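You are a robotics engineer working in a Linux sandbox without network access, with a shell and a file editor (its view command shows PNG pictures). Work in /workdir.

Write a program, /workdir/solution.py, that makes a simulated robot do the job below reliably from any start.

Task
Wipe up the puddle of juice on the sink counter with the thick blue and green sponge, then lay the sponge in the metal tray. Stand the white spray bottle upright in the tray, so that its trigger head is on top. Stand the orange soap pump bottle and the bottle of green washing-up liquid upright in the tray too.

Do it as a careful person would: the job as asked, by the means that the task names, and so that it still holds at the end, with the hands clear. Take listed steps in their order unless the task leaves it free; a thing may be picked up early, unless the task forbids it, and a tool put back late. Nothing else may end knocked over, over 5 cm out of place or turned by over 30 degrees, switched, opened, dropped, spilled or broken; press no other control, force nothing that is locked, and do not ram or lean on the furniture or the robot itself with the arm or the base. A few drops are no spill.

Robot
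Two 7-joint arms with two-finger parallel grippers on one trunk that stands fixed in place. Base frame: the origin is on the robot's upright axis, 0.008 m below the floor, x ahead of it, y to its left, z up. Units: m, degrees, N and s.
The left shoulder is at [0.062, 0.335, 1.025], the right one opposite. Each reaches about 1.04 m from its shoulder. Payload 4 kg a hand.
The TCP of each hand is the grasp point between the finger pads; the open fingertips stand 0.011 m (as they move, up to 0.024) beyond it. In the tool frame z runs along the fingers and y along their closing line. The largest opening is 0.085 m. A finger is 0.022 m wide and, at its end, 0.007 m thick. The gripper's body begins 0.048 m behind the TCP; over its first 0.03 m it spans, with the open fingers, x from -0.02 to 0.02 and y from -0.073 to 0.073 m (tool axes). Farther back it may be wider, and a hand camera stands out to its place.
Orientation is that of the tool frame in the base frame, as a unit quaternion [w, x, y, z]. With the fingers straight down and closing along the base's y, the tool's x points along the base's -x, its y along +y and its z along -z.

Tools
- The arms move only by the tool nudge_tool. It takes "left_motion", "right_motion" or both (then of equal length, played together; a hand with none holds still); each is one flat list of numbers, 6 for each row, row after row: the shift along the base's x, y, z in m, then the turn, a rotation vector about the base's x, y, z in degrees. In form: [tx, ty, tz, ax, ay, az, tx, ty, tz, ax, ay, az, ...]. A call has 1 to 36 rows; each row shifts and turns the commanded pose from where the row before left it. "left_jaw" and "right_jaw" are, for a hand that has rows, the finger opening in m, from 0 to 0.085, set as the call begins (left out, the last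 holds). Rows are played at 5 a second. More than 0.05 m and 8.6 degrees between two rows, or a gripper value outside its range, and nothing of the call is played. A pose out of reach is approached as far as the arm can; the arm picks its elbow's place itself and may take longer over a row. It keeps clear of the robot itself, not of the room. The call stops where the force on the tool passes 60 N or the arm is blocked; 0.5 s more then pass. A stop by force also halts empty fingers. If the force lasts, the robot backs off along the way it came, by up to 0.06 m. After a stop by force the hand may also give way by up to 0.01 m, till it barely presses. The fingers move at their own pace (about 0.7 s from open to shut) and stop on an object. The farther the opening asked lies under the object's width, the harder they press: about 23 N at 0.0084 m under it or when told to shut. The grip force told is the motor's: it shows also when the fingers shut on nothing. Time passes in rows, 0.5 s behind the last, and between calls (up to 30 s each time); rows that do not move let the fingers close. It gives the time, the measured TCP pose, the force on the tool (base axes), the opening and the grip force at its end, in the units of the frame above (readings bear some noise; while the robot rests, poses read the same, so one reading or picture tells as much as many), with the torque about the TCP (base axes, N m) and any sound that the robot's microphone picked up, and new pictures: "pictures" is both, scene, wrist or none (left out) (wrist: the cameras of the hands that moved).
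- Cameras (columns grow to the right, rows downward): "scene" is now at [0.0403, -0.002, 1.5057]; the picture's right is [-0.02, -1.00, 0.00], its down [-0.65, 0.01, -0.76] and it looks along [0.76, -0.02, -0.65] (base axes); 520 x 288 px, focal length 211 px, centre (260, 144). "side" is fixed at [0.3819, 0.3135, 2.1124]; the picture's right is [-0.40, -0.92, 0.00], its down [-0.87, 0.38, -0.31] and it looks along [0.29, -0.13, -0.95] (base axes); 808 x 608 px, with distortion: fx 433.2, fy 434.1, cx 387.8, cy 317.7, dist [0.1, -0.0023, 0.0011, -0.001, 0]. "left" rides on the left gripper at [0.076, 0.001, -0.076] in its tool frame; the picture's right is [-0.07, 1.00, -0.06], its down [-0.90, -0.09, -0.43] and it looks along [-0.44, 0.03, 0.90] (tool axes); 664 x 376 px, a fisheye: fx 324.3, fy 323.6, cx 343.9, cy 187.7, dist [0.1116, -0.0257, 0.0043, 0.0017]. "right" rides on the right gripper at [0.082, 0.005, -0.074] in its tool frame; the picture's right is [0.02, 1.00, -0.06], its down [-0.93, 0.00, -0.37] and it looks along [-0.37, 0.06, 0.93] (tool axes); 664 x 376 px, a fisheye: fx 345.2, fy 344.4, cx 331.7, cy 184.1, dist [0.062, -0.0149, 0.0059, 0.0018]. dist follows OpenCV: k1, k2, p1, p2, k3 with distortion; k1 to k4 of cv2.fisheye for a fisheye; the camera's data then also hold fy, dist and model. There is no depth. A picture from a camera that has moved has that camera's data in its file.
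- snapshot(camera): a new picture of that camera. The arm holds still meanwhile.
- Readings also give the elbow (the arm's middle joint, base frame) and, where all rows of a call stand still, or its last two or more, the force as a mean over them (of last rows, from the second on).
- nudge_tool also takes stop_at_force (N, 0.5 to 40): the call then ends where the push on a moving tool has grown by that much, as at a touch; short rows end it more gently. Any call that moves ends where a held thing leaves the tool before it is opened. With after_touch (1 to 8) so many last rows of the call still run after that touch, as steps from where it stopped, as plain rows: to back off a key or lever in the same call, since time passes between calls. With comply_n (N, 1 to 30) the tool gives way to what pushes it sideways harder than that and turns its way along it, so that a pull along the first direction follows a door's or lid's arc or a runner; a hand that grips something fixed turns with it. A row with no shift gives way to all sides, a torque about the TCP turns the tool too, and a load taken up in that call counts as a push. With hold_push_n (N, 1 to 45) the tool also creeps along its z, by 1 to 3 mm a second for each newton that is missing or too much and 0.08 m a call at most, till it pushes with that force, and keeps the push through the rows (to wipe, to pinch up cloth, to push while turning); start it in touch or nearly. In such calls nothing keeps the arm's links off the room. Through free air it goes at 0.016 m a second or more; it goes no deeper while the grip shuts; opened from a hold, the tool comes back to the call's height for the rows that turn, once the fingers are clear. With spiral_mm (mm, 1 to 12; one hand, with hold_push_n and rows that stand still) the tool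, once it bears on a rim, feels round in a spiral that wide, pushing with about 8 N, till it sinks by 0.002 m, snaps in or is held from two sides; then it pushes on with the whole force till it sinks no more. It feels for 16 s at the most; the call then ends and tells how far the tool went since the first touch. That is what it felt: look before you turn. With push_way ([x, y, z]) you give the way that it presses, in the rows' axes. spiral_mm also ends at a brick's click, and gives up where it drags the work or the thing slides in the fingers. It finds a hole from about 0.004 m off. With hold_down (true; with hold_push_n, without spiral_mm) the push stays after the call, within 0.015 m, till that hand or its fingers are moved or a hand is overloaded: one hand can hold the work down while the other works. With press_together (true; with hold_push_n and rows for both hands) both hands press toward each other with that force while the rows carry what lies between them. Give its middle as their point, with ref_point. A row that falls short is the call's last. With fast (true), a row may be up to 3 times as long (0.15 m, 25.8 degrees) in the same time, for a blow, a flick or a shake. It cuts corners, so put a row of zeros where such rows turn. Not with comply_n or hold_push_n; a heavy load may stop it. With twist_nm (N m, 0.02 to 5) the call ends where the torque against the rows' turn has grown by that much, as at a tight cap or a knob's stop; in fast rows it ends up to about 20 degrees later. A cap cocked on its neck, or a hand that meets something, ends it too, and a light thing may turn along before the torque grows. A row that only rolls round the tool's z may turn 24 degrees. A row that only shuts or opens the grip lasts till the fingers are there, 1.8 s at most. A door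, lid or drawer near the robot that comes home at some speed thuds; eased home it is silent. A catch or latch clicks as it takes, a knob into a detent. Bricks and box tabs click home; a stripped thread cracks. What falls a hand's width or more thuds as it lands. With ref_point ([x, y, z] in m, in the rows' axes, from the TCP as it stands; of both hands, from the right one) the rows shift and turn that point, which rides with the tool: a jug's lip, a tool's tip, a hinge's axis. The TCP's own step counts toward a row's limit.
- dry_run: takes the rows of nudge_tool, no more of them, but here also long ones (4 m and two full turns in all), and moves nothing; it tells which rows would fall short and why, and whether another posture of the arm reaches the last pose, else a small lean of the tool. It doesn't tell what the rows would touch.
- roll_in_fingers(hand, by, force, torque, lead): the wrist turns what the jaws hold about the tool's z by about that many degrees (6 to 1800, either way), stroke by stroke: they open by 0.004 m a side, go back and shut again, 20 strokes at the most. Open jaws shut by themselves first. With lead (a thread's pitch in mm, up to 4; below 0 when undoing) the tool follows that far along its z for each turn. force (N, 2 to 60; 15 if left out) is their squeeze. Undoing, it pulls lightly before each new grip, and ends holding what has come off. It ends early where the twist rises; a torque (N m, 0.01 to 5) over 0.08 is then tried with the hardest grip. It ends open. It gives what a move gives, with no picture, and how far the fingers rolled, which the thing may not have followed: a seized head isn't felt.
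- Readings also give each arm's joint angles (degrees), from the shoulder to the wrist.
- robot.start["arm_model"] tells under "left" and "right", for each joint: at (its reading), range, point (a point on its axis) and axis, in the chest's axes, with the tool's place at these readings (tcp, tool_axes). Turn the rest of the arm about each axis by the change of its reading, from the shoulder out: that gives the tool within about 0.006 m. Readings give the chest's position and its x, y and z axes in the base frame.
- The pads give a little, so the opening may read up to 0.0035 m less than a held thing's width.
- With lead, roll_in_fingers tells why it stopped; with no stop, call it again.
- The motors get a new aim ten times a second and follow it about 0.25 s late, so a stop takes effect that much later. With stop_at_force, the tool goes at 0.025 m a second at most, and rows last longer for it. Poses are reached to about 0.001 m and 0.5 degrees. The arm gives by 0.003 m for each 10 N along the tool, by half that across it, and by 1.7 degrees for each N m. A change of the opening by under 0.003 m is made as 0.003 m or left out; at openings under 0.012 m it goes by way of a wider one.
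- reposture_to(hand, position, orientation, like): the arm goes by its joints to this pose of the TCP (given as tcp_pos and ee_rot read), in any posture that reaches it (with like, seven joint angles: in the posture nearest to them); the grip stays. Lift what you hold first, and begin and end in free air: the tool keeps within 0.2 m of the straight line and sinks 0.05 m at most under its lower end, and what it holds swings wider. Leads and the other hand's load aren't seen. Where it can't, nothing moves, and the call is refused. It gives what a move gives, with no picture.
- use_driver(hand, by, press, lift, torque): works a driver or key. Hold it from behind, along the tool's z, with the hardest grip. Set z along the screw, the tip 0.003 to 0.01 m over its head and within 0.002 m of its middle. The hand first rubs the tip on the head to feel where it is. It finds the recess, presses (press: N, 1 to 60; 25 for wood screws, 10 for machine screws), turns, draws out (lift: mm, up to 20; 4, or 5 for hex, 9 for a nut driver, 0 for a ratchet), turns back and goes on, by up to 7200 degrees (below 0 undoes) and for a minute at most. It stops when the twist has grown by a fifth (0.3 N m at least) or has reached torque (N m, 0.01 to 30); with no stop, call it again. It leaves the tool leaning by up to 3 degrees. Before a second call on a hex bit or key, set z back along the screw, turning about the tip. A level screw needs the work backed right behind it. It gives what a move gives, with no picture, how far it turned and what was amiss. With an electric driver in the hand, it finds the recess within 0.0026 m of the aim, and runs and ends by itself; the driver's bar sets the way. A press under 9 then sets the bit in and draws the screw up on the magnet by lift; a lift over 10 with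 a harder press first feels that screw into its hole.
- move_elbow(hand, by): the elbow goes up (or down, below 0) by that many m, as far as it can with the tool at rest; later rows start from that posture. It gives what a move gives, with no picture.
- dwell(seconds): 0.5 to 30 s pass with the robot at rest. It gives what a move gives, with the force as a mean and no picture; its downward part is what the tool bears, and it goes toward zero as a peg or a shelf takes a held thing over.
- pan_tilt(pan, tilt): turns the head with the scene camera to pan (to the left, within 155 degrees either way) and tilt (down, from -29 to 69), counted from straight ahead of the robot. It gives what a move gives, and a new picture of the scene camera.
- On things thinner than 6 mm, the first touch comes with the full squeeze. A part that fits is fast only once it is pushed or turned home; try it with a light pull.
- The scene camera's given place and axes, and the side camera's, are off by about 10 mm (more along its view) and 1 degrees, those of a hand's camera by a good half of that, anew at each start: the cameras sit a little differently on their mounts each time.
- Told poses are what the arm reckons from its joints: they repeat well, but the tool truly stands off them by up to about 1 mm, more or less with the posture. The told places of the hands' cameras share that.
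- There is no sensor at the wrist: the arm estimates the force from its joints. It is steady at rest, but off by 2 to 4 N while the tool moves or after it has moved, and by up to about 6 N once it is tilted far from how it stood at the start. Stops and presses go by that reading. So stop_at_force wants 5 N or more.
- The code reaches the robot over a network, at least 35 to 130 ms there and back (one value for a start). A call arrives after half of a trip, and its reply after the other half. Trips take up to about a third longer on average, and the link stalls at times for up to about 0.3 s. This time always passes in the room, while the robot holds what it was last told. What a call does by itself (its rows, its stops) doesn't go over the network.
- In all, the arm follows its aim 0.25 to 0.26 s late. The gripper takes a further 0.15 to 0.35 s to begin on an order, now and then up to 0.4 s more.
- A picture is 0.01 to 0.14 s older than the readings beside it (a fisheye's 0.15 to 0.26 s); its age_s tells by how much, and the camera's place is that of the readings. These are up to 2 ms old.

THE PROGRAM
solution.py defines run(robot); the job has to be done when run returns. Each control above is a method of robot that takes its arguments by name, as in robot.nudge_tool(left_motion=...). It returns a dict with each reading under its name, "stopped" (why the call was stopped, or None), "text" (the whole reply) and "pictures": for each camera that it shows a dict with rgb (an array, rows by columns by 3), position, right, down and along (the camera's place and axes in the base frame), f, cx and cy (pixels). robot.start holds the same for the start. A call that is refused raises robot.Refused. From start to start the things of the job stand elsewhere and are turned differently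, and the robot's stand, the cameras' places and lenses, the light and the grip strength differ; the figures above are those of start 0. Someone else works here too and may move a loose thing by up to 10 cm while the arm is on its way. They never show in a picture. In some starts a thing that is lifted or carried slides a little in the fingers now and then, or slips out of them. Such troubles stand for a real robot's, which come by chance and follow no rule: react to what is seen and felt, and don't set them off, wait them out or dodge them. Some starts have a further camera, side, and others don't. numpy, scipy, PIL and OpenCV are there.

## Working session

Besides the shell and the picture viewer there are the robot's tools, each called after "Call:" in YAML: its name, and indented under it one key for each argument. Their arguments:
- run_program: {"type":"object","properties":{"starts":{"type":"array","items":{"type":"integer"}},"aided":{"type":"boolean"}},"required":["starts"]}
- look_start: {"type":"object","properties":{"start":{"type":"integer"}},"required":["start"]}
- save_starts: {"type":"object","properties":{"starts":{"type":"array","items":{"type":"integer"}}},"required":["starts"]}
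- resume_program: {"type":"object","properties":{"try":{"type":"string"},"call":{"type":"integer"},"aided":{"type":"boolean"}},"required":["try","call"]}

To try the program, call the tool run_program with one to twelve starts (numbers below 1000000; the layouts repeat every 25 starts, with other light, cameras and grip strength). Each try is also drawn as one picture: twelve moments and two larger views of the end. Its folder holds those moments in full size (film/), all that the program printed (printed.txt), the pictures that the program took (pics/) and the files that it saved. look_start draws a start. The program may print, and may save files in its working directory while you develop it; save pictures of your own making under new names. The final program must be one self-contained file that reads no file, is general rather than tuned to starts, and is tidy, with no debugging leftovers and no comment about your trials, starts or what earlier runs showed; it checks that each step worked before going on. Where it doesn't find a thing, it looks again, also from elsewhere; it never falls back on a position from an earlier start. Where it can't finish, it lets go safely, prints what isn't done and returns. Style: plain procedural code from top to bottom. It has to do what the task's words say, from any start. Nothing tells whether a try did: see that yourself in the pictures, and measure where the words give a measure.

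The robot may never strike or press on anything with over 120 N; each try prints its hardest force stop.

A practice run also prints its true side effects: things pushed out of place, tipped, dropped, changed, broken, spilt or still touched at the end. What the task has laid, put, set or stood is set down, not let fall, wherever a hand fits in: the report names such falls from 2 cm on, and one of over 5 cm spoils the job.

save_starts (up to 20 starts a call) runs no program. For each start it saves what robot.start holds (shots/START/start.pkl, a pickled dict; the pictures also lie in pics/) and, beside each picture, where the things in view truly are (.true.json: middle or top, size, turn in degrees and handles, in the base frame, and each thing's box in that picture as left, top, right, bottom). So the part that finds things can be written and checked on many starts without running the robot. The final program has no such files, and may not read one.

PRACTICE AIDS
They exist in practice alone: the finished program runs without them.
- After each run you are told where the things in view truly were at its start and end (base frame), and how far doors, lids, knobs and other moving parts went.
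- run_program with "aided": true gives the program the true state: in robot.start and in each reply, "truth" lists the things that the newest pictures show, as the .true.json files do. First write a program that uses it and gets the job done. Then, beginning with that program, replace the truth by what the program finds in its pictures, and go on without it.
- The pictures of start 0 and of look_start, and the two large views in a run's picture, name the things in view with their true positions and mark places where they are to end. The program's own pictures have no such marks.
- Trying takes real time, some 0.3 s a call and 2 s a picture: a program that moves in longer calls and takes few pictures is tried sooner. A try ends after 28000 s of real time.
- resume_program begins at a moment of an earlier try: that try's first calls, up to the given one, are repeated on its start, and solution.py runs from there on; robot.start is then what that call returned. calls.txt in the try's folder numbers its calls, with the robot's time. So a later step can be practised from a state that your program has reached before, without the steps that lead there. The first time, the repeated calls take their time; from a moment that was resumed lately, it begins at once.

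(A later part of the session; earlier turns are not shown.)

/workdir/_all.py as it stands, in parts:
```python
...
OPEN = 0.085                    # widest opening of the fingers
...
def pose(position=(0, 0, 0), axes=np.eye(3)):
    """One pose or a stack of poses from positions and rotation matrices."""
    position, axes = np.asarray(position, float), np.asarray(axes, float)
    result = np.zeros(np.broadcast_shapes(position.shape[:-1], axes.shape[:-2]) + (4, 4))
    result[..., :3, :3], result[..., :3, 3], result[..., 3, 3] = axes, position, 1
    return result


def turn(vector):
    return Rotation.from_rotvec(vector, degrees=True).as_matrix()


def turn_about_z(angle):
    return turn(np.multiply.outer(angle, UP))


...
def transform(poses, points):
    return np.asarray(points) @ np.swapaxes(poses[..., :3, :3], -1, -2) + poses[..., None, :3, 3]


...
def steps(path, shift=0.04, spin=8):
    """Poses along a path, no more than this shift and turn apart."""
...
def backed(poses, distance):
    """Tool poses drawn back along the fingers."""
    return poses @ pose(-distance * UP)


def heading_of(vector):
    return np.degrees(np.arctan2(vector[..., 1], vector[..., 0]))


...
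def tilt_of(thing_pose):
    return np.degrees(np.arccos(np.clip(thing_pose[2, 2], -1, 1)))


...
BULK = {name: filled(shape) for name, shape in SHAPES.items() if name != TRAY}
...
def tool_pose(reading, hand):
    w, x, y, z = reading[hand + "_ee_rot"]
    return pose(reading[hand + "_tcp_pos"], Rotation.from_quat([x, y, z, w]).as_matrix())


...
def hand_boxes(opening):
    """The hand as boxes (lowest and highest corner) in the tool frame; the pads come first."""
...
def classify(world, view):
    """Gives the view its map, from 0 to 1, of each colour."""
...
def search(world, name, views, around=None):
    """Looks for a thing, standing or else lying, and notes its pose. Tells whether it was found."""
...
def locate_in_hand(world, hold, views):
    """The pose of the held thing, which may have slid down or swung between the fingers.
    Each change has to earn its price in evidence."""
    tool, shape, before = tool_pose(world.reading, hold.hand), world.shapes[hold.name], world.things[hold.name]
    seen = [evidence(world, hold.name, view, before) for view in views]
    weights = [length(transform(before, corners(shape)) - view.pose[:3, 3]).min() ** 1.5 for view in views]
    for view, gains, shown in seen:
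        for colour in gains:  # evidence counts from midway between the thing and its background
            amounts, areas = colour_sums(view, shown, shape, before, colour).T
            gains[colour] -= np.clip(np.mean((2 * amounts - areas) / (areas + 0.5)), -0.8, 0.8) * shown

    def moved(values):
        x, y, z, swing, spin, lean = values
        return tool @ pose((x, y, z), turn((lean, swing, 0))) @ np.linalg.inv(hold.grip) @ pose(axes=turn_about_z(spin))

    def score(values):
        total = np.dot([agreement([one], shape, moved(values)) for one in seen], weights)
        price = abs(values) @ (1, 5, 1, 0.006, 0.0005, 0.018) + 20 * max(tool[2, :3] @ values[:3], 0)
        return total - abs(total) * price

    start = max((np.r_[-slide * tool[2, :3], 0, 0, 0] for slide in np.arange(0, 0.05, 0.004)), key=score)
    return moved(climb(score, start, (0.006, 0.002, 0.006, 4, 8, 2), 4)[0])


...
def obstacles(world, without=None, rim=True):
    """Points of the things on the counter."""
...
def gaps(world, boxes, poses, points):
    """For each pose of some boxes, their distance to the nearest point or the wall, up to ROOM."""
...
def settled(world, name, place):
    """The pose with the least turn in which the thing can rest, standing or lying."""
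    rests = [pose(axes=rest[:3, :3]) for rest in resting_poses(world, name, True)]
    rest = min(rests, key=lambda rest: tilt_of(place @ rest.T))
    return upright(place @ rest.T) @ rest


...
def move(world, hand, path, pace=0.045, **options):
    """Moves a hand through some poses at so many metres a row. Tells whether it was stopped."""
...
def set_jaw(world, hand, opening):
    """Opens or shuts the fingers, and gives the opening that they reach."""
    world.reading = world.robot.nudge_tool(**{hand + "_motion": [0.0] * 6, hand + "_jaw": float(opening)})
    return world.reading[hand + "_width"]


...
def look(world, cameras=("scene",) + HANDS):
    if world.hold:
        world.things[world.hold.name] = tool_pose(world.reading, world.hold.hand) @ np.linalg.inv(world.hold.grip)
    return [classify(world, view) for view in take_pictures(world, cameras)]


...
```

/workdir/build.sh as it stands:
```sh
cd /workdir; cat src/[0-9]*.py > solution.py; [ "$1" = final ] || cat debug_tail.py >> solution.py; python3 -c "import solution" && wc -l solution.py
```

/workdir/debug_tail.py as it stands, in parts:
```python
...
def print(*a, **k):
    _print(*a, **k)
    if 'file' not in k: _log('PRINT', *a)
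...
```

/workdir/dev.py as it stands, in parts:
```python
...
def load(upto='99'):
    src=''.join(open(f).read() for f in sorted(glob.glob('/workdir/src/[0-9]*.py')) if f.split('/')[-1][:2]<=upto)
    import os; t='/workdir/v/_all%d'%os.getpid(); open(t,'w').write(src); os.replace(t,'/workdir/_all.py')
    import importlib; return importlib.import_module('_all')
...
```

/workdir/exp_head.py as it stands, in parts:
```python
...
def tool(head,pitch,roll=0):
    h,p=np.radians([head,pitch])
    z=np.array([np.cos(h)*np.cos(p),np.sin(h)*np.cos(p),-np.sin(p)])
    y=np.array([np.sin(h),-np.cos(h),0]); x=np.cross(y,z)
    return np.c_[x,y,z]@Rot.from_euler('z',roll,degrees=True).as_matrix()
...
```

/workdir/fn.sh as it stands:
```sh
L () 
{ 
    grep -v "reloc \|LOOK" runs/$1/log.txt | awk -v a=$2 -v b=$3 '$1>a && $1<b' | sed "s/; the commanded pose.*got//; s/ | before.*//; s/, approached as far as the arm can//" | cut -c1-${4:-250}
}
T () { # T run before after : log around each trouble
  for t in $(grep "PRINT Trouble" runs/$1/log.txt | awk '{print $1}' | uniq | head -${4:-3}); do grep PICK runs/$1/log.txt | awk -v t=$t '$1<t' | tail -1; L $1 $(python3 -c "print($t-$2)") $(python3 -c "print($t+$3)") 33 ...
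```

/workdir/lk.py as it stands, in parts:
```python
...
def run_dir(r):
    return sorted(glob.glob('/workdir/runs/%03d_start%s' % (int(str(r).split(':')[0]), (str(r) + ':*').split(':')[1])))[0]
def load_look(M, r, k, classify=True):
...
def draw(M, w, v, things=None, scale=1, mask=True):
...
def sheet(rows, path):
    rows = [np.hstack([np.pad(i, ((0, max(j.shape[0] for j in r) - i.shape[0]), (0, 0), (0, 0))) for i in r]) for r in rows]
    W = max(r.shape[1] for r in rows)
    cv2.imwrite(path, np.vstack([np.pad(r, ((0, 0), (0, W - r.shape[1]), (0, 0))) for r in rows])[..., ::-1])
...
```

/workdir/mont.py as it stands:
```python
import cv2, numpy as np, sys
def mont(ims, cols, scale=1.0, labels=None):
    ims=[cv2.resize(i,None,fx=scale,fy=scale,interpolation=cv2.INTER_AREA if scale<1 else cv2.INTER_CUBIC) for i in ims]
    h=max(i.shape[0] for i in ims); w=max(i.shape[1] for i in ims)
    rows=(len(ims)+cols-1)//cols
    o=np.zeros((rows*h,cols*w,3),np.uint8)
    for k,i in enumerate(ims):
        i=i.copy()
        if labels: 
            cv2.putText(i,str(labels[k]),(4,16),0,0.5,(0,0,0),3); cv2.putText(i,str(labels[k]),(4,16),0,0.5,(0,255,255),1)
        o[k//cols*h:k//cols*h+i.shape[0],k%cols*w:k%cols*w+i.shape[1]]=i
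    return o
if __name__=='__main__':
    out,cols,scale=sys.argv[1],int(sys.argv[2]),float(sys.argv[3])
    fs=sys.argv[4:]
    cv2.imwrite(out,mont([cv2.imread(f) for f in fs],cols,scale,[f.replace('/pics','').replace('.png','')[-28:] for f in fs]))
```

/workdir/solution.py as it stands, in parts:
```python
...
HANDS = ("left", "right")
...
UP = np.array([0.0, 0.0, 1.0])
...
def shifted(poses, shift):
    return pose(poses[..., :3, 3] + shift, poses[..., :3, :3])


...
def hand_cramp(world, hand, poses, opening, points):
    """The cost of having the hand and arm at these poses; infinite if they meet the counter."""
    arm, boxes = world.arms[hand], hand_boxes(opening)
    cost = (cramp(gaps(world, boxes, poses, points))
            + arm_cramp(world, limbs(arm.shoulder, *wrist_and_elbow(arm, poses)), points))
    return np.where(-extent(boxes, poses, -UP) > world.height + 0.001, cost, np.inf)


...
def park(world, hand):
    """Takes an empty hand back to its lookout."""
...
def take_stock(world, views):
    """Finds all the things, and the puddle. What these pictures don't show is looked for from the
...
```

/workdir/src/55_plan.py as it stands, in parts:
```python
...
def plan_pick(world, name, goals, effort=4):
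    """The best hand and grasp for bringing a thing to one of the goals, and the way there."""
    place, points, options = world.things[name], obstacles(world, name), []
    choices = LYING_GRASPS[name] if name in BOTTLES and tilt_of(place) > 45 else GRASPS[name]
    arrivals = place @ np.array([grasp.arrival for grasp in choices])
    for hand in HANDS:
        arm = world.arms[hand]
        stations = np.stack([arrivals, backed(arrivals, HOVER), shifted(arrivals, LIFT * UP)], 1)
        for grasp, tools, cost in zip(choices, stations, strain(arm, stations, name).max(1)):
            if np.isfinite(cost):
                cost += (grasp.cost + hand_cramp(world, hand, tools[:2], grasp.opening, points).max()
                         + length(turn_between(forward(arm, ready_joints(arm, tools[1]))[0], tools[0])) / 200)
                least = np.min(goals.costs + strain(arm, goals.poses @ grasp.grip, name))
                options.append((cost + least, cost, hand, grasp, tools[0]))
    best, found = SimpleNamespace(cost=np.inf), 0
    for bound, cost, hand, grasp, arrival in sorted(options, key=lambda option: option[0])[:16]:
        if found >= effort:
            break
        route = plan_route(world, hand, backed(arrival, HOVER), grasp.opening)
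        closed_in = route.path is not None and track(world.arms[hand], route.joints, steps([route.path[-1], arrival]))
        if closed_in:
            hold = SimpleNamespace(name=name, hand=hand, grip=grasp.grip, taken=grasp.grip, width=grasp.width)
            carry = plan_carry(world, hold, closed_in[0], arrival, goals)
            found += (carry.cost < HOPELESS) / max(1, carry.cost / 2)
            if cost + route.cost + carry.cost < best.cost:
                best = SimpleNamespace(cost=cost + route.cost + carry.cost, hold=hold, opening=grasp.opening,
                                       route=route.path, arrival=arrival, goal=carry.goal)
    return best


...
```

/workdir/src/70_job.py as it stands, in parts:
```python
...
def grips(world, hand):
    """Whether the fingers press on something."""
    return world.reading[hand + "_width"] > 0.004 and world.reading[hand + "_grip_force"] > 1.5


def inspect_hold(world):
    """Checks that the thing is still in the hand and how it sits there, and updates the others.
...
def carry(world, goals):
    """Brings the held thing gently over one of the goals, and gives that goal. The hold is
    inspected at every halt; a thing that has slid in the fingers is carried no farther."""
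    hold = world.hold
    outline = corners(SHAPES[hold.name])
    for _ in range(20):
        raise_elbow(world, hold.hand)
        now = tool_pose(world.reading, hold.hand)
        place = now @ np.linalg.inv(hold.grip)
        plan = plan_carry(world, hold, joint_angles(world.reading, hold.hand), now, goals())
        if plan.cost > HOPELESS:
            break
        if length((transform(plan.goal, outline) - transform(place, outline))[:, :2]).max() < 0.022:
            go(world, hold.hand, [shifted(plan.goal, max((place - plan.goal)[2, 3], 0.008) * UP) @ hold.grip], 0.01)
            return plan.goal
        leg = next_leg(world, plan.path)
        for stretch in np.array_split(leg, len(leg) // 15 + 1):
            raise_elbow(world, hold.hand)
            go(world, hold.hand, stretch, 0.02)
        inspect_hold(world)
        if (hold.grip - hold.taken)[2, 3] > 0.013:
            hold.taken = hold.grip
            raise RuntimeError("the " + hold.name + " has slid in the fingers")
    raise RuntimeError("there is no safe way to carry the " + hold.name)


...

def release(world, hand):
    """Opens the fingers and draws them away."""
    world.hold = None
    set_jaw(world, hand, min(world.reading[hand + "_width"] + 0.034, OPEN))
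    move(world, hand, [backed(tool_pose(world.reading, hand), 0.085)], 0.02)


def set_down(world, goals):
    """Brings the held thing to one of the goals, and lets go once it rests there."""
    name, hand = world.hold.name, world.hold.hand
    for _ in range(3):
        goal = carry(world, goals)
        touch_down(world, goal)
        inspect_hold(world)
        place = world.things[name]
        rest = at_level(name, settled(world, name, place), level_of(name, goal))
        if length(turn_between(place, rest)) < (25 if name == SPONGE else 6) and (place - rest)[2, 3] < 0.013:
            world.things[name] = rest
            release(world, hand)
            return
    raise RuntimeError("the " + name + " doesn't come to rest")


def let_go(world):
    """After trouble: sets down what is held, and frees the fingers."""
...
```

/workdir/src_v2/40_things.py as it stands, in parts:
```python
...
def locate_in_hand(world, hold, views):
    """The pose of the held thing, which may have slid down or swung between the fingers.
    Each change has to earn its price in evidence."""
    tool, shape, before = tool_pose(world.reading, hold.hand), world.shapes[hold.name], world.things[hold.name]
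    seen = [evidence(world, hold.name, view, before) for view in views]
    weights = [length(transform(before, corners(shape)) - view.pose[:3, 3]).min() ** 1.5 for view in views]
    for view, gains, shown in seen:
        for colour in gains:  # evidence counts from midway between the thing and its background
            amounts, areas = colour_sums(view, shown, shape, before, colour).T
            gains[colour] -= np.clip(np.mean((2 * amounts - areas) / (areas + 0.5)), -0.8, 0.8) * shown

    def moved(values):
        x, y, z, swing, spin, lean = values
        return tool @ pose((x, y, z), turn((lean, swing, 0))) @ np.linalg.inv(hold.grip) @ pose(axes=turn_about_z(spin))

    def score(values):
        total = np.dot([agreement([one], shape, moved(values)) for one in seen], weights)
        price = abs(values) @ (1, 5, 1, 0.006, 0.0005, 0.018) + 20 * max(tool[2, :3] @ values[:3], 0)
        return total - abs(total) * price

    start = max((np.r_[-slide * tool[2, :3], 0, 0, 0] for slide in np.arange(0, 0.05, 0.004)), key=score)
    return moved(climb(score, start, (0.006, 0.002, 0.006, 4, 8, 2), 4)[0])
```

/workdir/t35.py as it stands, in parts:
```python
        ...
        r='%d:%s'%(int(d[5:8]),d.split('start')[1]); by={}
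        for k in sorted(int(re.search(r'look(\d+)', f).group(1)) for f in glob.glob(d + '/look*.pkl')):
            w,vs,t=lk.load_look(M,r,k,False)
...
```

```bash
cd /workdir && export OMP_NUM_THREADS=1 OPENBLAS_NUM_THREADS=1; python3 - <<'E'
def sub(p,a,b):
    s=open(p).read(); assert s.count(a)==1,(p,a); open(p,'w').write(s.replace(a,b))
sub('src/40_things.py','''        x, y, z, swing, spin, lean = values
        return tool @ pose((x, y, z), turn((lean, swing, 0))) @ np.linalg.inv(hold.grip) @ pose(axes=turn_about_z(spin))
''','''        swing, spin, lean = values[3:]
        tipping = turn((0, swing, 0) + lean * np.cross((0, 1, 0), hold.grip[2, :3]))
        return tool @ pose(values[:3], tipping) @ np.linalg.inv(hold.grip) @ pose(axes=turn_about_z(spin))
''')
E
cat > t40.py <<'E'
from dev import *; M=load(); from _all import *; import lk,re
MID = {M.SPRAY: (0.003, 0, 0.135), M.SOAP: (0, 0, 0.069), M.LIQUID: (0, 0, 0.1015), M.SPONGE: (0, 0, 0.016)}
rows=[]
for a in sys.argv[1:]:
    r,k=a.rsplit(':',1); w,vs,t=lk.load_look(M,r,k); n=w.hold.name
    for _ in range(2):
        p=locate_in_hand(w,w.hold,vs); w.things[n]=p; w.hold.grip=np.linalg.inv(p)@tool_pose(w.reading,w.hold.hand)
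        print(a,'err',np.round(1000*(transform(p,[MID[n]])[0]-t[n]['centre'])),'tilt %.0f true %s yaw %.0f true %s'%(tilt_of(p),t[n].get('tilt'),heading_of(p[:3,0]),t[n].get('yaw')))
    rows.append([lk.draw(M,w,v,{n:p}) for v in vs])
lk.sheet(rows,'v/lk.png')
E
python3 t40.py 19:41:22 19:41:24
```

```text
19:41:22 err [ 7.  7. -2.] tilt 7 true 15 yaw 14 true 4.0
19:41:22 err [ 6.  7. -3.] tilt 8 true 15 yaw 16 true 4.0
19:41:24 err [14. 13. -9.] tilt 2 true 14 yaw 23 true 4.0
19:41:24 err [14. 13. -9.] tilt 2 true 14 yaw 23 true 4.0
```

View /workdir/v/lk.png

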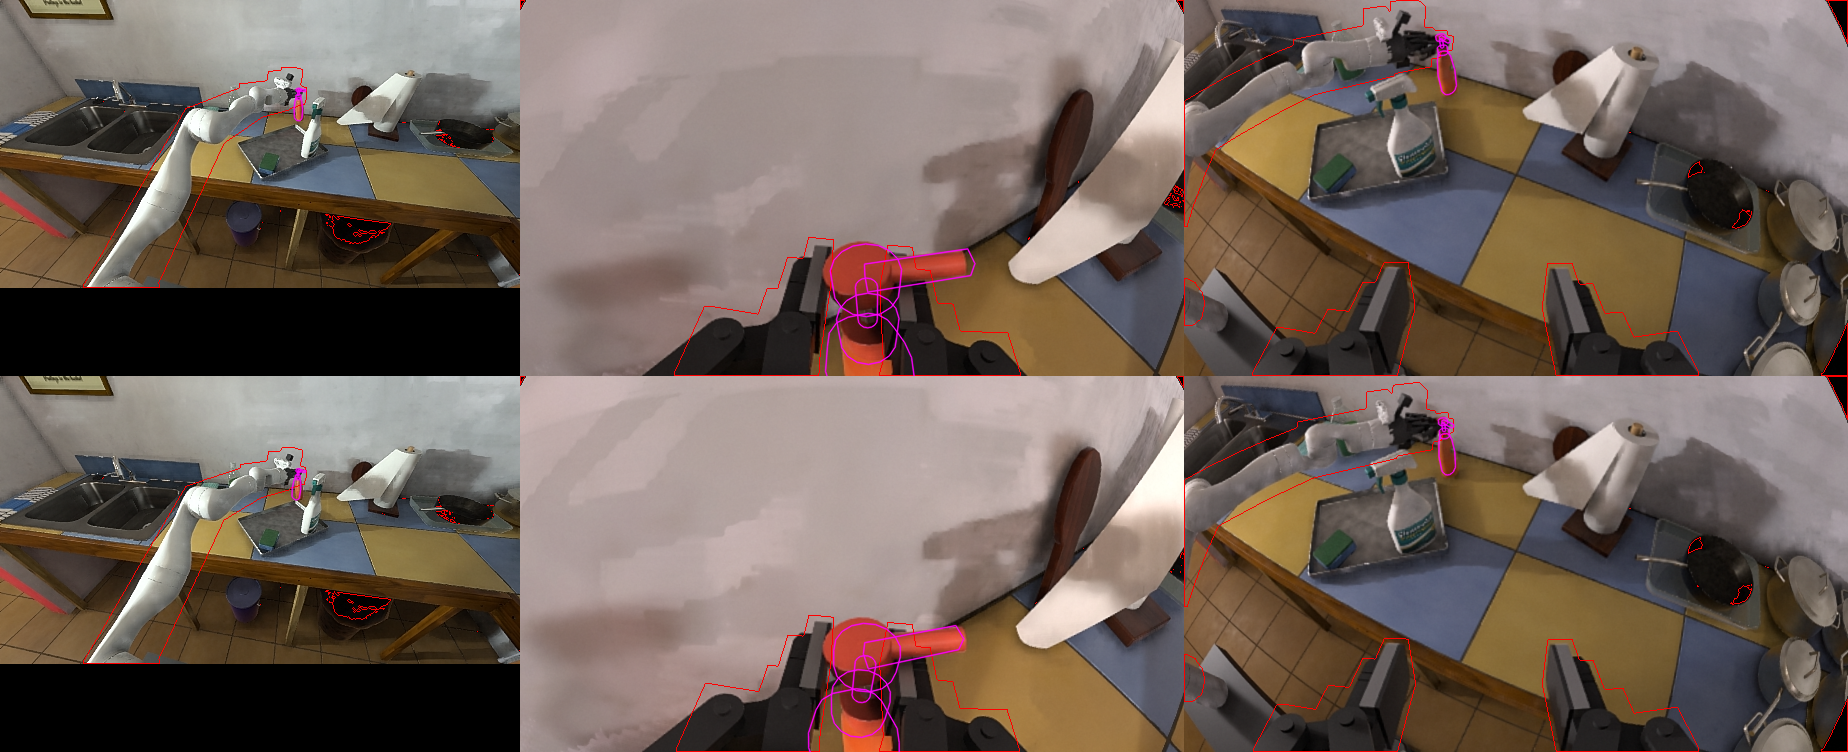

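```bash
cd /workdir && export OMP_NUM_THREADS=1 OPENBLAS_NUM_THREADS=1; cat > t41.py <<'E'
from dev import *; M=load(); from _all import *; import lk,re,inspect,copy
MID = {M.SPRAY: (0.003, 0, 0.135), M.SOAP: (0, 0, 0.069), M.LIQUID: (0, 0, 0.1015), M.SPONGE: (0, 0, 0.016)}
src=inspect.getsource(M.locate_in_hand); V={}
for name,reps in {'018':[], '010':[('0.018)','0.01)'),('4, 8, 2)','4, 8, 4)')], '006':[('0.018)','0.006)'),('4, 8, 2)','4, 8, 4)')]}.items():
    s=src
    for a,b in reps: assert a in s; s=s.replace(a,b)
    g=dict(vars(M)); exec(s,g); V[name]=g['locate_in_hand']
out=[]
for r in sys.argv[2:]:
    for k in sorted(int(re.search(r'look(\d+)', f).group(1)) for f in glob.glob(lk.run_dir(r) + '/look*.pkl')):
        w,vs,t=lk.load_look(M,r,k,False)
        if not getattr(w,'hold',None): H={}; continue
        n=w.hold.name; vs=[classify(w,v) for v in vs]; tool=tool_pose(w.reading,w.hold.hand)
        for name,f in V.items():
            h=H.setdefault(name,copy.deepcopy(w.hold)); w.things[n]=tool@np.linalg.inv(h.grip)
            p=f(w,h,vs); h.grip=np.linalg.inv(p)@tool
            out.append((name,r,k,n,1000*(transform(p,[MID[n]])[0]-t[n]['centre']),tilt_of(p),t[n].get('tilt',0)))
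pickle.dump(out,open('v/t41_%s.pkl'%sys.argv[1],'wb'))
E
cat > t42.py <<'E'
import pickle,numpy as np
R=pickle.load(open('v/t41_0.pkl','rb'))+pickle.load(open('v/t41_1.pkl','rb'))
for v in dict.fromkeys(r[0] for r in R):
    for n in sorted({r[3] for r in R}):
        S=[r for r in R if r[0]==v and r[3]==n]; e=np.array([np.linalg.norm(r[4]) for r in S]); d=np.array([r[5]-r[6] for r in S])
        print(v,n[:6],len(S),'err',np.percentile(e,(50,90,100)).round(1),'dtilt',np.percentile(d,(0,50,90,100)).round(1),' '.join('%s:%d %.0f/%d'%(r[1],r[2],r[5],r[6]) for r in S if (r[6]>5 or abs(r[5]-r[6])>4) and n!='sponge'))
E
time (python3 t41.py 0 19:41 19:28 19:29 19:7 19:38 17:28 18:28 & python3 t41.py 1 19:39 19:40 19:42 19:43 19:44 17:29 18:29; wait); python3 t42.py
```

```text
018 soap b 69 err [ 2.4  5.8 10.4] dtilt [-7.9 -0.4  1.   2.2] 19:41:22 7/15 19:41:23 8/15 19:41:24 8/14 17:28:21 0/6 18:28:34 1/7 18:28:35 1/7
018 sponge 113 err [ 3.8  6.1 10.6] dtilt [0.  0.4 1.2 8.2] 
018 spray  76 err [2.  3.8 4.7] dtilt [-0.9  0.2  0.4  1.4] 
018 washin 73 err [3.4 6.2 8. ] dtilt [-2.9 -0.2  1.2  2.1] 
010 soap b 69 err [ 2.5  5.8 10.3] dtilt [-7.  -0.2  1.5  2.2] 19:41:22 8/15 19:41:23 9/15 19:41:24 9/14 17:28:21 1/6 18:28:34 1/7 18:28:35 1/7
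010 sponge 113 err [ 3.8  6.1 10.6] dtilt [0.  0.4 1.2 8.2] 
010 spray  76 err [2.  3.8 4.7] dtilt [-0.9  0.1  0.4  1.4] 
010 washin 73 err [3.7 6.5 8.5] dtilt [-1.9  0.1  1.9  2.8] 
006 soap b 69 err [3.4 5.9 9.7] dtilt [-5.5  0.1  1.8  2.2] 19:41:22 10/15 19:41:23 10/15 19:41:24 11/14 17:28:21 1/6 18:28:34 5/7 18:28:35 5/7
006 sponge 113 err [ 3.9  6.1 10.6] dtilt [0.  0.5 1.7 8.2] 
006 spray  76 err [2.  3.8 4.7] dtilt [-0.9  0.2  0.5  1.4] 
006 washin 73 err [3.8 6.5 8.4] dtilt [-1.9  0.2  1.9  2.8] 
real	0m51.670s
user	1m34.489s
sys	0m2.888s
```

```bash
cd /workdir && export OMP_NUM_THREADS=1 OPENBLAS_NUM_THREADS=1; python3 - <<'E'
def sub(p,a,b):
    s=open(p).read(); assert s.count(a)==1,(p,a); open(p,'w').write(s.replace(a,b))
sub('src/40_things.py','0.0005, 0.018)','0.0005, 0.007)')
sub('src/40_things.py','0.006, 4, 8, 2), 4)','0.006, 4, 8, 4), 4)')
sub('src/70_job.py','''def release(world, hand):
    """Opens the fingers and draws them away."""
    world.hold = None
    set_jaw(world, hand, min(world.reading[hand + "_width"] + 0.034, OPEN))
    move(world, hand, [backed(tool_pose(world.reading, hand), 0.085)], 0.02)
''','''def freest_opening(world, hand, path):
    """The opening at which the fingers keep clearest of all things on a path."""
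    openings, points = np.linspace(OPEN, min(world.reading[hand + "_width"] + 0.024, OPEN), 8), obstacles(world)
    return max(openings, key=lambda opening: gaps(world, hand_boxes(opening)[:8], steps(path, 0.01), points).min())


def release(world, hand):
    """Opens the fingers and draws them away."""
    now, world.hold = tool_pose(world.reading, hand), None
    set_jaw(world, hand, freest_opening(world, hand, [now, backed(now, 0.085)]))
    move(world, hand, [backed(now, 0.085)], 0.02)
''')
E
cat > t43.py <<'E'
from dev import *; M=load(); from _all import *; import lk,re
for r in sys.argv[1:]:
    ks=sorted(int(re.search(r'look(\d+)', f).group(1)) for f in glob.glob(lk.run_dir(r) + '/look*.pkl')); line=r
    held=[bool(getattr(lk.load_look(M,r,k,False)[0],'hold',None)) for k in ks]
    for k,a,b in zip(ks,held,held[1:]):
        if a and not b:
            w,vs,t=lk.load_look(M,r,k); n=w.hold.name; h=w.hold.hand; p=locate_in_hand(w,w.hold,vs); w.things[n]=settled(w,n,p)
            now=tool_pose(w.reading,h); path=[now,backed(now,.085)]; o=freest_opening(w,h,path); o0=min(w.reading[h+'_width']+.034,OPEN)
            g=lambda o,pts: 1000*gaps(w,hand_boxes(o)[:8],steps(path,.01),pts).min()
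            own=cKDTree(transform(w.things[n],BULK[n])); oth=obstacles(w,n)
            line+=' | %s %.0f (%.0f/%.0f) was %.0f (%.0f/%.0f)'%(n[:4],1000*o,g(o,own),g(o,oth),1000*o0,g(o0,own),g(o0,oth))
    print(line)
E
python3 t43.py 19:41 19:28 19:29 19:7 19:38 19:39 19:40 19:42 19:43 19:44 18:28 18:29
```

```text
19:41 | spon 85 (14/31) was 81 (12/32) | spra 85 (29/50) was 58 (16/50) | soap 69 (6/50) was 58 (2/50) | wash 85 (26/50) was 65 (17/50)
19:28 | spon 85 (13/33) was 79 (10/35) | spra 85 (30/50) was 58 (16/50) | soap 85 (27/49) was 59 (17/50) | wash 85 (27/50) was 65 (17/50)
19:29 | spon 85 (14/32) was 81 (12/33) | spra 85 (30/50) was 58 (16/50) | soap 85 (28/48) was 60 (15/50) | wash 85 (27/50) was 65 (17/50)
19:7 | spon 85 (14/34) was 79 (11/35) | spra 85 (29/50) was 58 (16/50) | soap 85 (24/50) was 59 (15/50) | wash 85 (22/50) was 65 (12/50)
19:38 | spon 85 (14/41) was 80 (11/42) | spra 85 (26/50) was 58 (13/50) | soap 85 (20/50) was 60 (8/50) | wash 85 (14/50) was 65 (4/50)
19:39 | spon 85 (13/30) was 80 (10/32) | spra 85 (28/50) was 58 (15/50) | soap 85 (21/25) was 59 (16/36) | wash 85 (27/50) was 65 (17/50)
19:40 | spon 85 (13/38) was 81 (11/39) | spra 85 (30/50) was 58 (17/50) | soap 85 (24/50) was 59 (13/50) | wash 85 (27/50) was 65 (17/50)
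19:42 | spon 85 (14/34) was 80 (11/36) | spra 85 (24/50) was 64 (14/50) | soap 85 (27/50) was 60 (15/50) | wash 85 (27/50) was 65 (17/50)
19:43 | spon 85 (15/35) was 80 (12/36) | spra 85 (29/50) was 58 (15/50) | soap 85 (15/41) was 60 (7/47) | wash 85 (23/50) was 66 (14/50)
19:44 | spon 85 (14/30) was 80 (11/31) | spra 85 (29/50) was 58 (16/50) | soap 85 (18/50) was 60 (10/50) | wash 85 (27/50) was 65 (18/50)
18:28 | spon 85 (14/34) was 80 (11/35) | spra 85 (30/50) was 58 (16/50) | spra 85 (30/50) was 58 (16/50) | soap 85 (12/50) was 62 (0/50) | soap 85 (26/50) was 60 (16/50) | wash 85 (27/50) was 66 (18/50)
18:29 | spon 85 (12/29) was 81 (10/30) | spra 85 (29/50) was 58 (15/50) | soap 85 (23/50) was 60 (10/50) | wash 85 (26/34) was 65 (17/41)
```

```bash
cd /workdir && python3 - <<'E'
def sub(p,a,b):
    s=open(p).read(); assert s.count(a)==1,(p,a); open(p,'w').write(s.replace(a,b))
s=open('src/70_job.py').read()
old=s[s.index('def freest_opening'):s.index('def set_down')]
new='''def release(world, hand):
    """Opens the fingers as far as there is room, and draws them away. A thing that has slid may
    hang on a finger, so the loosened fingers first sink away from under it."""
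    hold, world.hold = world.hold, None
    loose = min(world.reading[hand + "_width"] + 0.01, OPEN)
    if hold and hold.slid and grips(world, hand):
        set_jaw(world, hand, loose)
        move(world, hand, [shifted(tool_pose(world.reading, hand), -0.012 * UP)], 0.004, stop_at_force=8)
    now, points = tool_pose(world.reading, hand), obstacles(world, hold and hold.name)
    path = steps([now, backed(now, 0.085)])
    openings = np.linspace(OPEN, loose, 6)
    costs = [hand_cramp(world, hand, path, opening, points).max() - 100 * opening for opening in openings]
    set_jaw(world, hand, openings[np.argmin(costs)])
    move(world, hand, path, 0.02)


'''
open('src/70_job.py','w').write(s.replace(old,new))
sub('src/70_job.py','''        if (hold.grip - hold.taken)[2, 3] > 0.013:
            hold.taken = hold.grip
''','''        if (hold.grip - hold.taken)[2, 3] > hold.slid + 0.013:
            hold.slid = (hold.grip - hold.taken)[2, 3]
''')
sub('src/55_plan.py','''            hold = SimpleNamespace(name=name, hand=hand, grip=grasp.grip, taken=grasp.grip, width=grasp.width)
''','''            hold = SimpleNamespace(name=name, hand=hand, grip=grasp.grip, taken=grasp.grip, slid=0, width=grasp.width)
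''')
E
cat > resume_tail.py <<'E'

# ---- practice harness: goes on from a logged look
def survey(world):
    d = _pk.load(open('/workdir/runs/RUN/lookKK.pkl', 'rb'))
    vars(world).update({k: v for k, v in d['world'].items() if k != 'reading'})
    if world.hold:
        world.hold.slid = 0
        inspect_hold(world)
        world.hold.slid = (world.hold.grip - world.hold.taken)[2, 3]
        let_go(world)
    for hand in HANDS:
        park(world, hand)
    take_stock(world, look(world))
E
bash build.sh && sed 's/RUN/019_start41/; s/KK/22/' resume_tail.py >> solution.py; sed -n 117,123p runs/019_start41/calls.txt | cut -c1-150
```

```text
1599 solution.py
117 179.7 s nudge_tool
118 183.4 s move_elbow
119 185.2 s nudge_tool
120 185.3 s snapshot
121 185.4 s snapshot
122 185.5 s snapshot
123 185.9 s snapshot
```

Call:
resume_program:
  try: "019_start41"
  call: 119
  aided: true

```text
start 41: the program ran to its end; ended at 314 s after 108 calls; force stops 0; side effects: none; picture: runs/020_start41/film.png
truly, at the start (base frame, m): sponge middle [0.672, 0.561, 0.934]; baking tray middle [0.717, 0.083, 0.93], turned -49.0 degrees; spray bottle middle [0.833, -0.344, 1.052], turned -46.0 degrees; hand soap bottle middle [1.0, 0.045, 0.986], turned 3.0 degrees; washing-up liquid bottle middle [0.934, 0.381, 1.019], turned 154.0 degrees
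truly, at the end (base frame, m): sponge middle [0.599, 0.121, 0.937]; baking tray middle [0.717, 0.083, 0.929], turned -49.0 degrees; spray bottle middle [0.726, -0.043, 1.056], turned -23.0 degrees; hand soap bottle middle [0.849, 0.031, 0.99], turned -24.0 degrees; washing-up liquid bottle middle [0.694, 0.207, 1.023], turned 130.0 degrees
truly, parts that move: hand soap pump slides from 0 (shut) to 12 (open) mm: -0 at the start, -0 to -0 on the way, -0 at the end; spray bottle trigger turns from 0 (shut) to 20 (open) degrees: -0 at the start, -0 to -0 on the way, -0 at the end; hanging paper towel turns from 0 (shut) to 50 (open) degrees: -0 at the start, -0 to -0 on the way, -0 at the end
Done.
```

```bash
cd /workdir && . fn.sh; L 020_start41 -1 262 330 | sed 's/ q \[[^]]*\]//; s/stop_at_force/saf/' | cut -c1-200
```

```text
   0.0   INHAND soap b at [0.998, 0.034, 1.003] yaw 14 tilt 8 ERR [12, 8, -8] dyaw 10 truetilt 15 slid 31
   0.0   INHAND soap b at [0.992, 0.031, 1.002] yaw 14 tilt 9 ERR [6, 5, -8] dyaw 10 truetilt 15 slid 32
 187.8 #7 nudge l 4  [0.9939, 0.0495, 1.1296] F [-0.3, -2.3, -5.9] w 0.0243 25.1    T:soap [0.986, 0.026, 1.045] y4.0 t14
 187.8   INHAND soap b at [0.992, 0.03, 1.036] yaw 14 tilt 9 ERR [6, 4, -9] dyaw 10 truetilt 15 slid 32
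 190.3 #11 nudge l 6  [0.974, 0.033, 1.1272] F [0.5, -2.6, -6.6] w 0.0243 24.4    T:soap [0.976, 0.019, 1.04] y5.0 t6
 190.3   INHAND soap b at [0.983, 0.024, 1.032] yaw 16 tilt 0 ERR [7, 6, -9] dyaw 11 truetilt 6 slid 32
 191.8 #15 nudge l 2  [0.975, 0.0325, 1.127] F [1.1, -2.5, -3.3] w 0.0243 24.6   
 196.1 #16 nudge l 18 {'saf': 6} [0.9749, 0.0311, 1.0734] F [0.7, -1.1, -2.4] w 0.024 25.0 row 18 (left hand): FORCE   T:soap [0.979, 0.021, 0.987] y0.0 t3
 196.1   INHAND soap b at [0.983, 0.024, 0.979] yaw 14 tilt 1 ERR [4, 3, -8] dyaw 14 truetilt 3 slid 32
 196.1   find  washin at [0.814, 0.492, 1.02] yaw -17 tilt 0 ERR [-120, 111, 1] dyaw 9 truetilt 0 q 0.00
 196.1   find {'upset': True} washin at [0.722, 0.608, 1.02] yaw 146 tilt 0 ERR [-212, 227, 1] dyaw -8 truetilt 0 q 0.00
 198.9 #20 nudge l 1 {'left_jaw': 0.034} [0.9748, 0.0309, 1.0726] F [1.8, -2.1, -2.9] w 0.0345 0.3    T:soap [0.979, 0.019, 0.986] y0.0 t1
 200.7 #21 nudge l 5 {'saf': 8} [0.9746, 0.0293, 1.0719] F [1.5, -1.1, -2.2] w 0.0345 0.1 row 5 (left hand): FORCE  
 202.3 #22 nudge l 1 {'left_jaw': 0.085} [0.9747, 0.0296, 1.0715] F [0.0, -1.0, -2.7] w 0.0852 0.1   
 204.5 #23 nudge l 8  [0.9024, 0.0742, 1.0834] F [0.8, -2.0, -2.5] w 0.0852 0.1   
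 208.8 #24 nudge l 15  [0.5495, 0.2497, 1.4273] F [-0.3, -1.8, -3.6] w 0.0852 0.0   
 211.9 #25 repos l 0  [0.3439, 0.5514, 1.445] F [0.4, -0.9, -1.6] w 0.0852 0.0   
 211.9 PICK soap bottle left az -37 pitch 12 h 0.132 skew 0 cost 2.4
 221.9 #29 repos l 0  [0.5441, 0.2207, 1.4267] F [1.7, -2.1, -2.8] w 0.0852 0.1   
 225.7 #30 nudge l 15 {'left_jaw': 0.075} [0.881, 0.0685, 1.0719] F [1.1, -1.7, -3.0] w 0.0753 0.0   
 225.7   find  washin at [0.905, 0.381, 1.02] yaw 0 tilt 0 ERR [-29, 0, 1] dyaw 26 truetilt 0 q 0.00
 225.7   find {'upset': True} washin at [0.868, 0.113, 0.945] yaw 20 tilt 90 ERR [-66, -268, -74] dyaw 46 truetilt 0 q 0.00
 228.5 #34 nudge l 5  [0.9291, 0.0431, 1.0598] F [0.8, -3.5, -3.0] w 0.0753 0.0   
 230.4 #38 nudge l 4  [0.9534, 0.0315, 1.054] F [0.1, -2.9, -3.0] w 0.0753 0.1   
 232.2 #39 nudge l 6 {'saf': 12} [0.9712, 0.0221, 1.0502] F [0.0, -3.5, -3.8] w 0.0753 0.2   
 233.8 #40 nudge l 1 {'left_jaw': 0.0} [0.9717, 0.0217, 1.0491] F [0.5, -3.0, -4.1] w 0.0252 25.2   
 237.6 #41 move_ l 0 {'by': 0.3} [0.9718, 0.0217, 1.0491] F [0.7, -2.6, -2.5] w 0.0252 25.2  [('left hand out of reach', 'row 1')] 
 239.2 #42 nudge l 5  [0.9721, 0.0222, 1.0963] F [-1.0, -1.6, -5.8] w 0.0252 24.7    T:soap [0.979, 0.018, 1.034] y0.0 t0
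 239.2   INHAND soap b at [0.979, 0.02, 1.033] yaw 6 tilt 1 ERR [0, 2, -1] dyaw 6 truetilt 0 slid 0
 240.7 #46 move_ l 0 {'by': 0.3} [0.9719, 0.0221, 1.0964] F [-0.8, -3.5, -6.2] w 0.0252 25.0  [('left hand out of reach', 'row 1')] 
 241.6 #47 move_ l 0 {'by': 0.3} [0.9719, 0.0221, 1.0965] F [-0.8, -3.6, -6.3] w 0.0252 24.1  [('left hand out of reach', 'row 1')] 
 245.2 #48 nudge l 15  [0.8431, 0.0425, 1.0971] F [0.4, -4.8, -6.4] w 0.0252 24.7    T:soap [0.848, 0.035, 1.034] y-24.0 t1
 245.2   INHAND soap b at [0.849, 0.037, 1.033] yaw -19 tilt 1 ERR [1, 2, -1] dyaw 5 truetilt 1 slid 2
 251.4 #52 move_ l 0 {'by': 0.3} [0.8432, 0.0424, 1.097] F [1.7, -3.0, -4.1] w 0.0252 24.6  [('left hand out of reach', 'row 1')] 
 252.4 #53 nudge l 2  [0.8431, 0.0428, 1.0963] F [1.2, -4.0, -5.9] w 0.0252 24.5   
 255.9 #54 nudge l 17 {'saf': 6} [0.8436, 0.0417, 1.0535] F [1.3, -4.2, -2.0] w 0.0252 24.9 row 14 (left hand): FORCE   T:soap [0.849, 0.034, 0.991] y-24.0 t2
 255.9   INHAND soap b at [0.85, 0.035, 0.989] yaw -19 tilt 0 ERR [1, 1, -2] dyaw 5 truetilt 2 slid 2
 255.9   find  washin at [0.804, 0.484, 1.02] yaw 130 tilt 0 ERR [-130, 103, 1] dyaw -24 truetilt 0 q 0.01
 255.9   find {'upset': True} washin at [0.807, 0.488, 1.02] yaw 126 tilt 0 ERR [-127, 107, 1] dyaw -28 truetilt 0 q 0.01
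 258.9 #58 nudge l 1 {'left_jaw': 0.085} [0.8434, 0.0427, 1.0528] F [0.3, -3.0, -3.0] w 0.0852 0.1    T:soap [0.849, 0.032, 0.99] y-24.0 t0
 261.1 #59 nudge l 8  [0.7922, 0.1072, 1.0694] F [0.8, -2.7, -3.3] w 0.0852 0.0   
```

```bash
cd /workdir && sed -i 's/loose = min(world.reading\[hand + "_width"\] + 0.01, OPEN)/loose = min(world.reading[hand + "_width"] + 0.014, OPEN)/' src/70_job.py && bash build.sh && rm -rf src_v3 && cp -r src src_v3
```

```text
1599 solution.py
```

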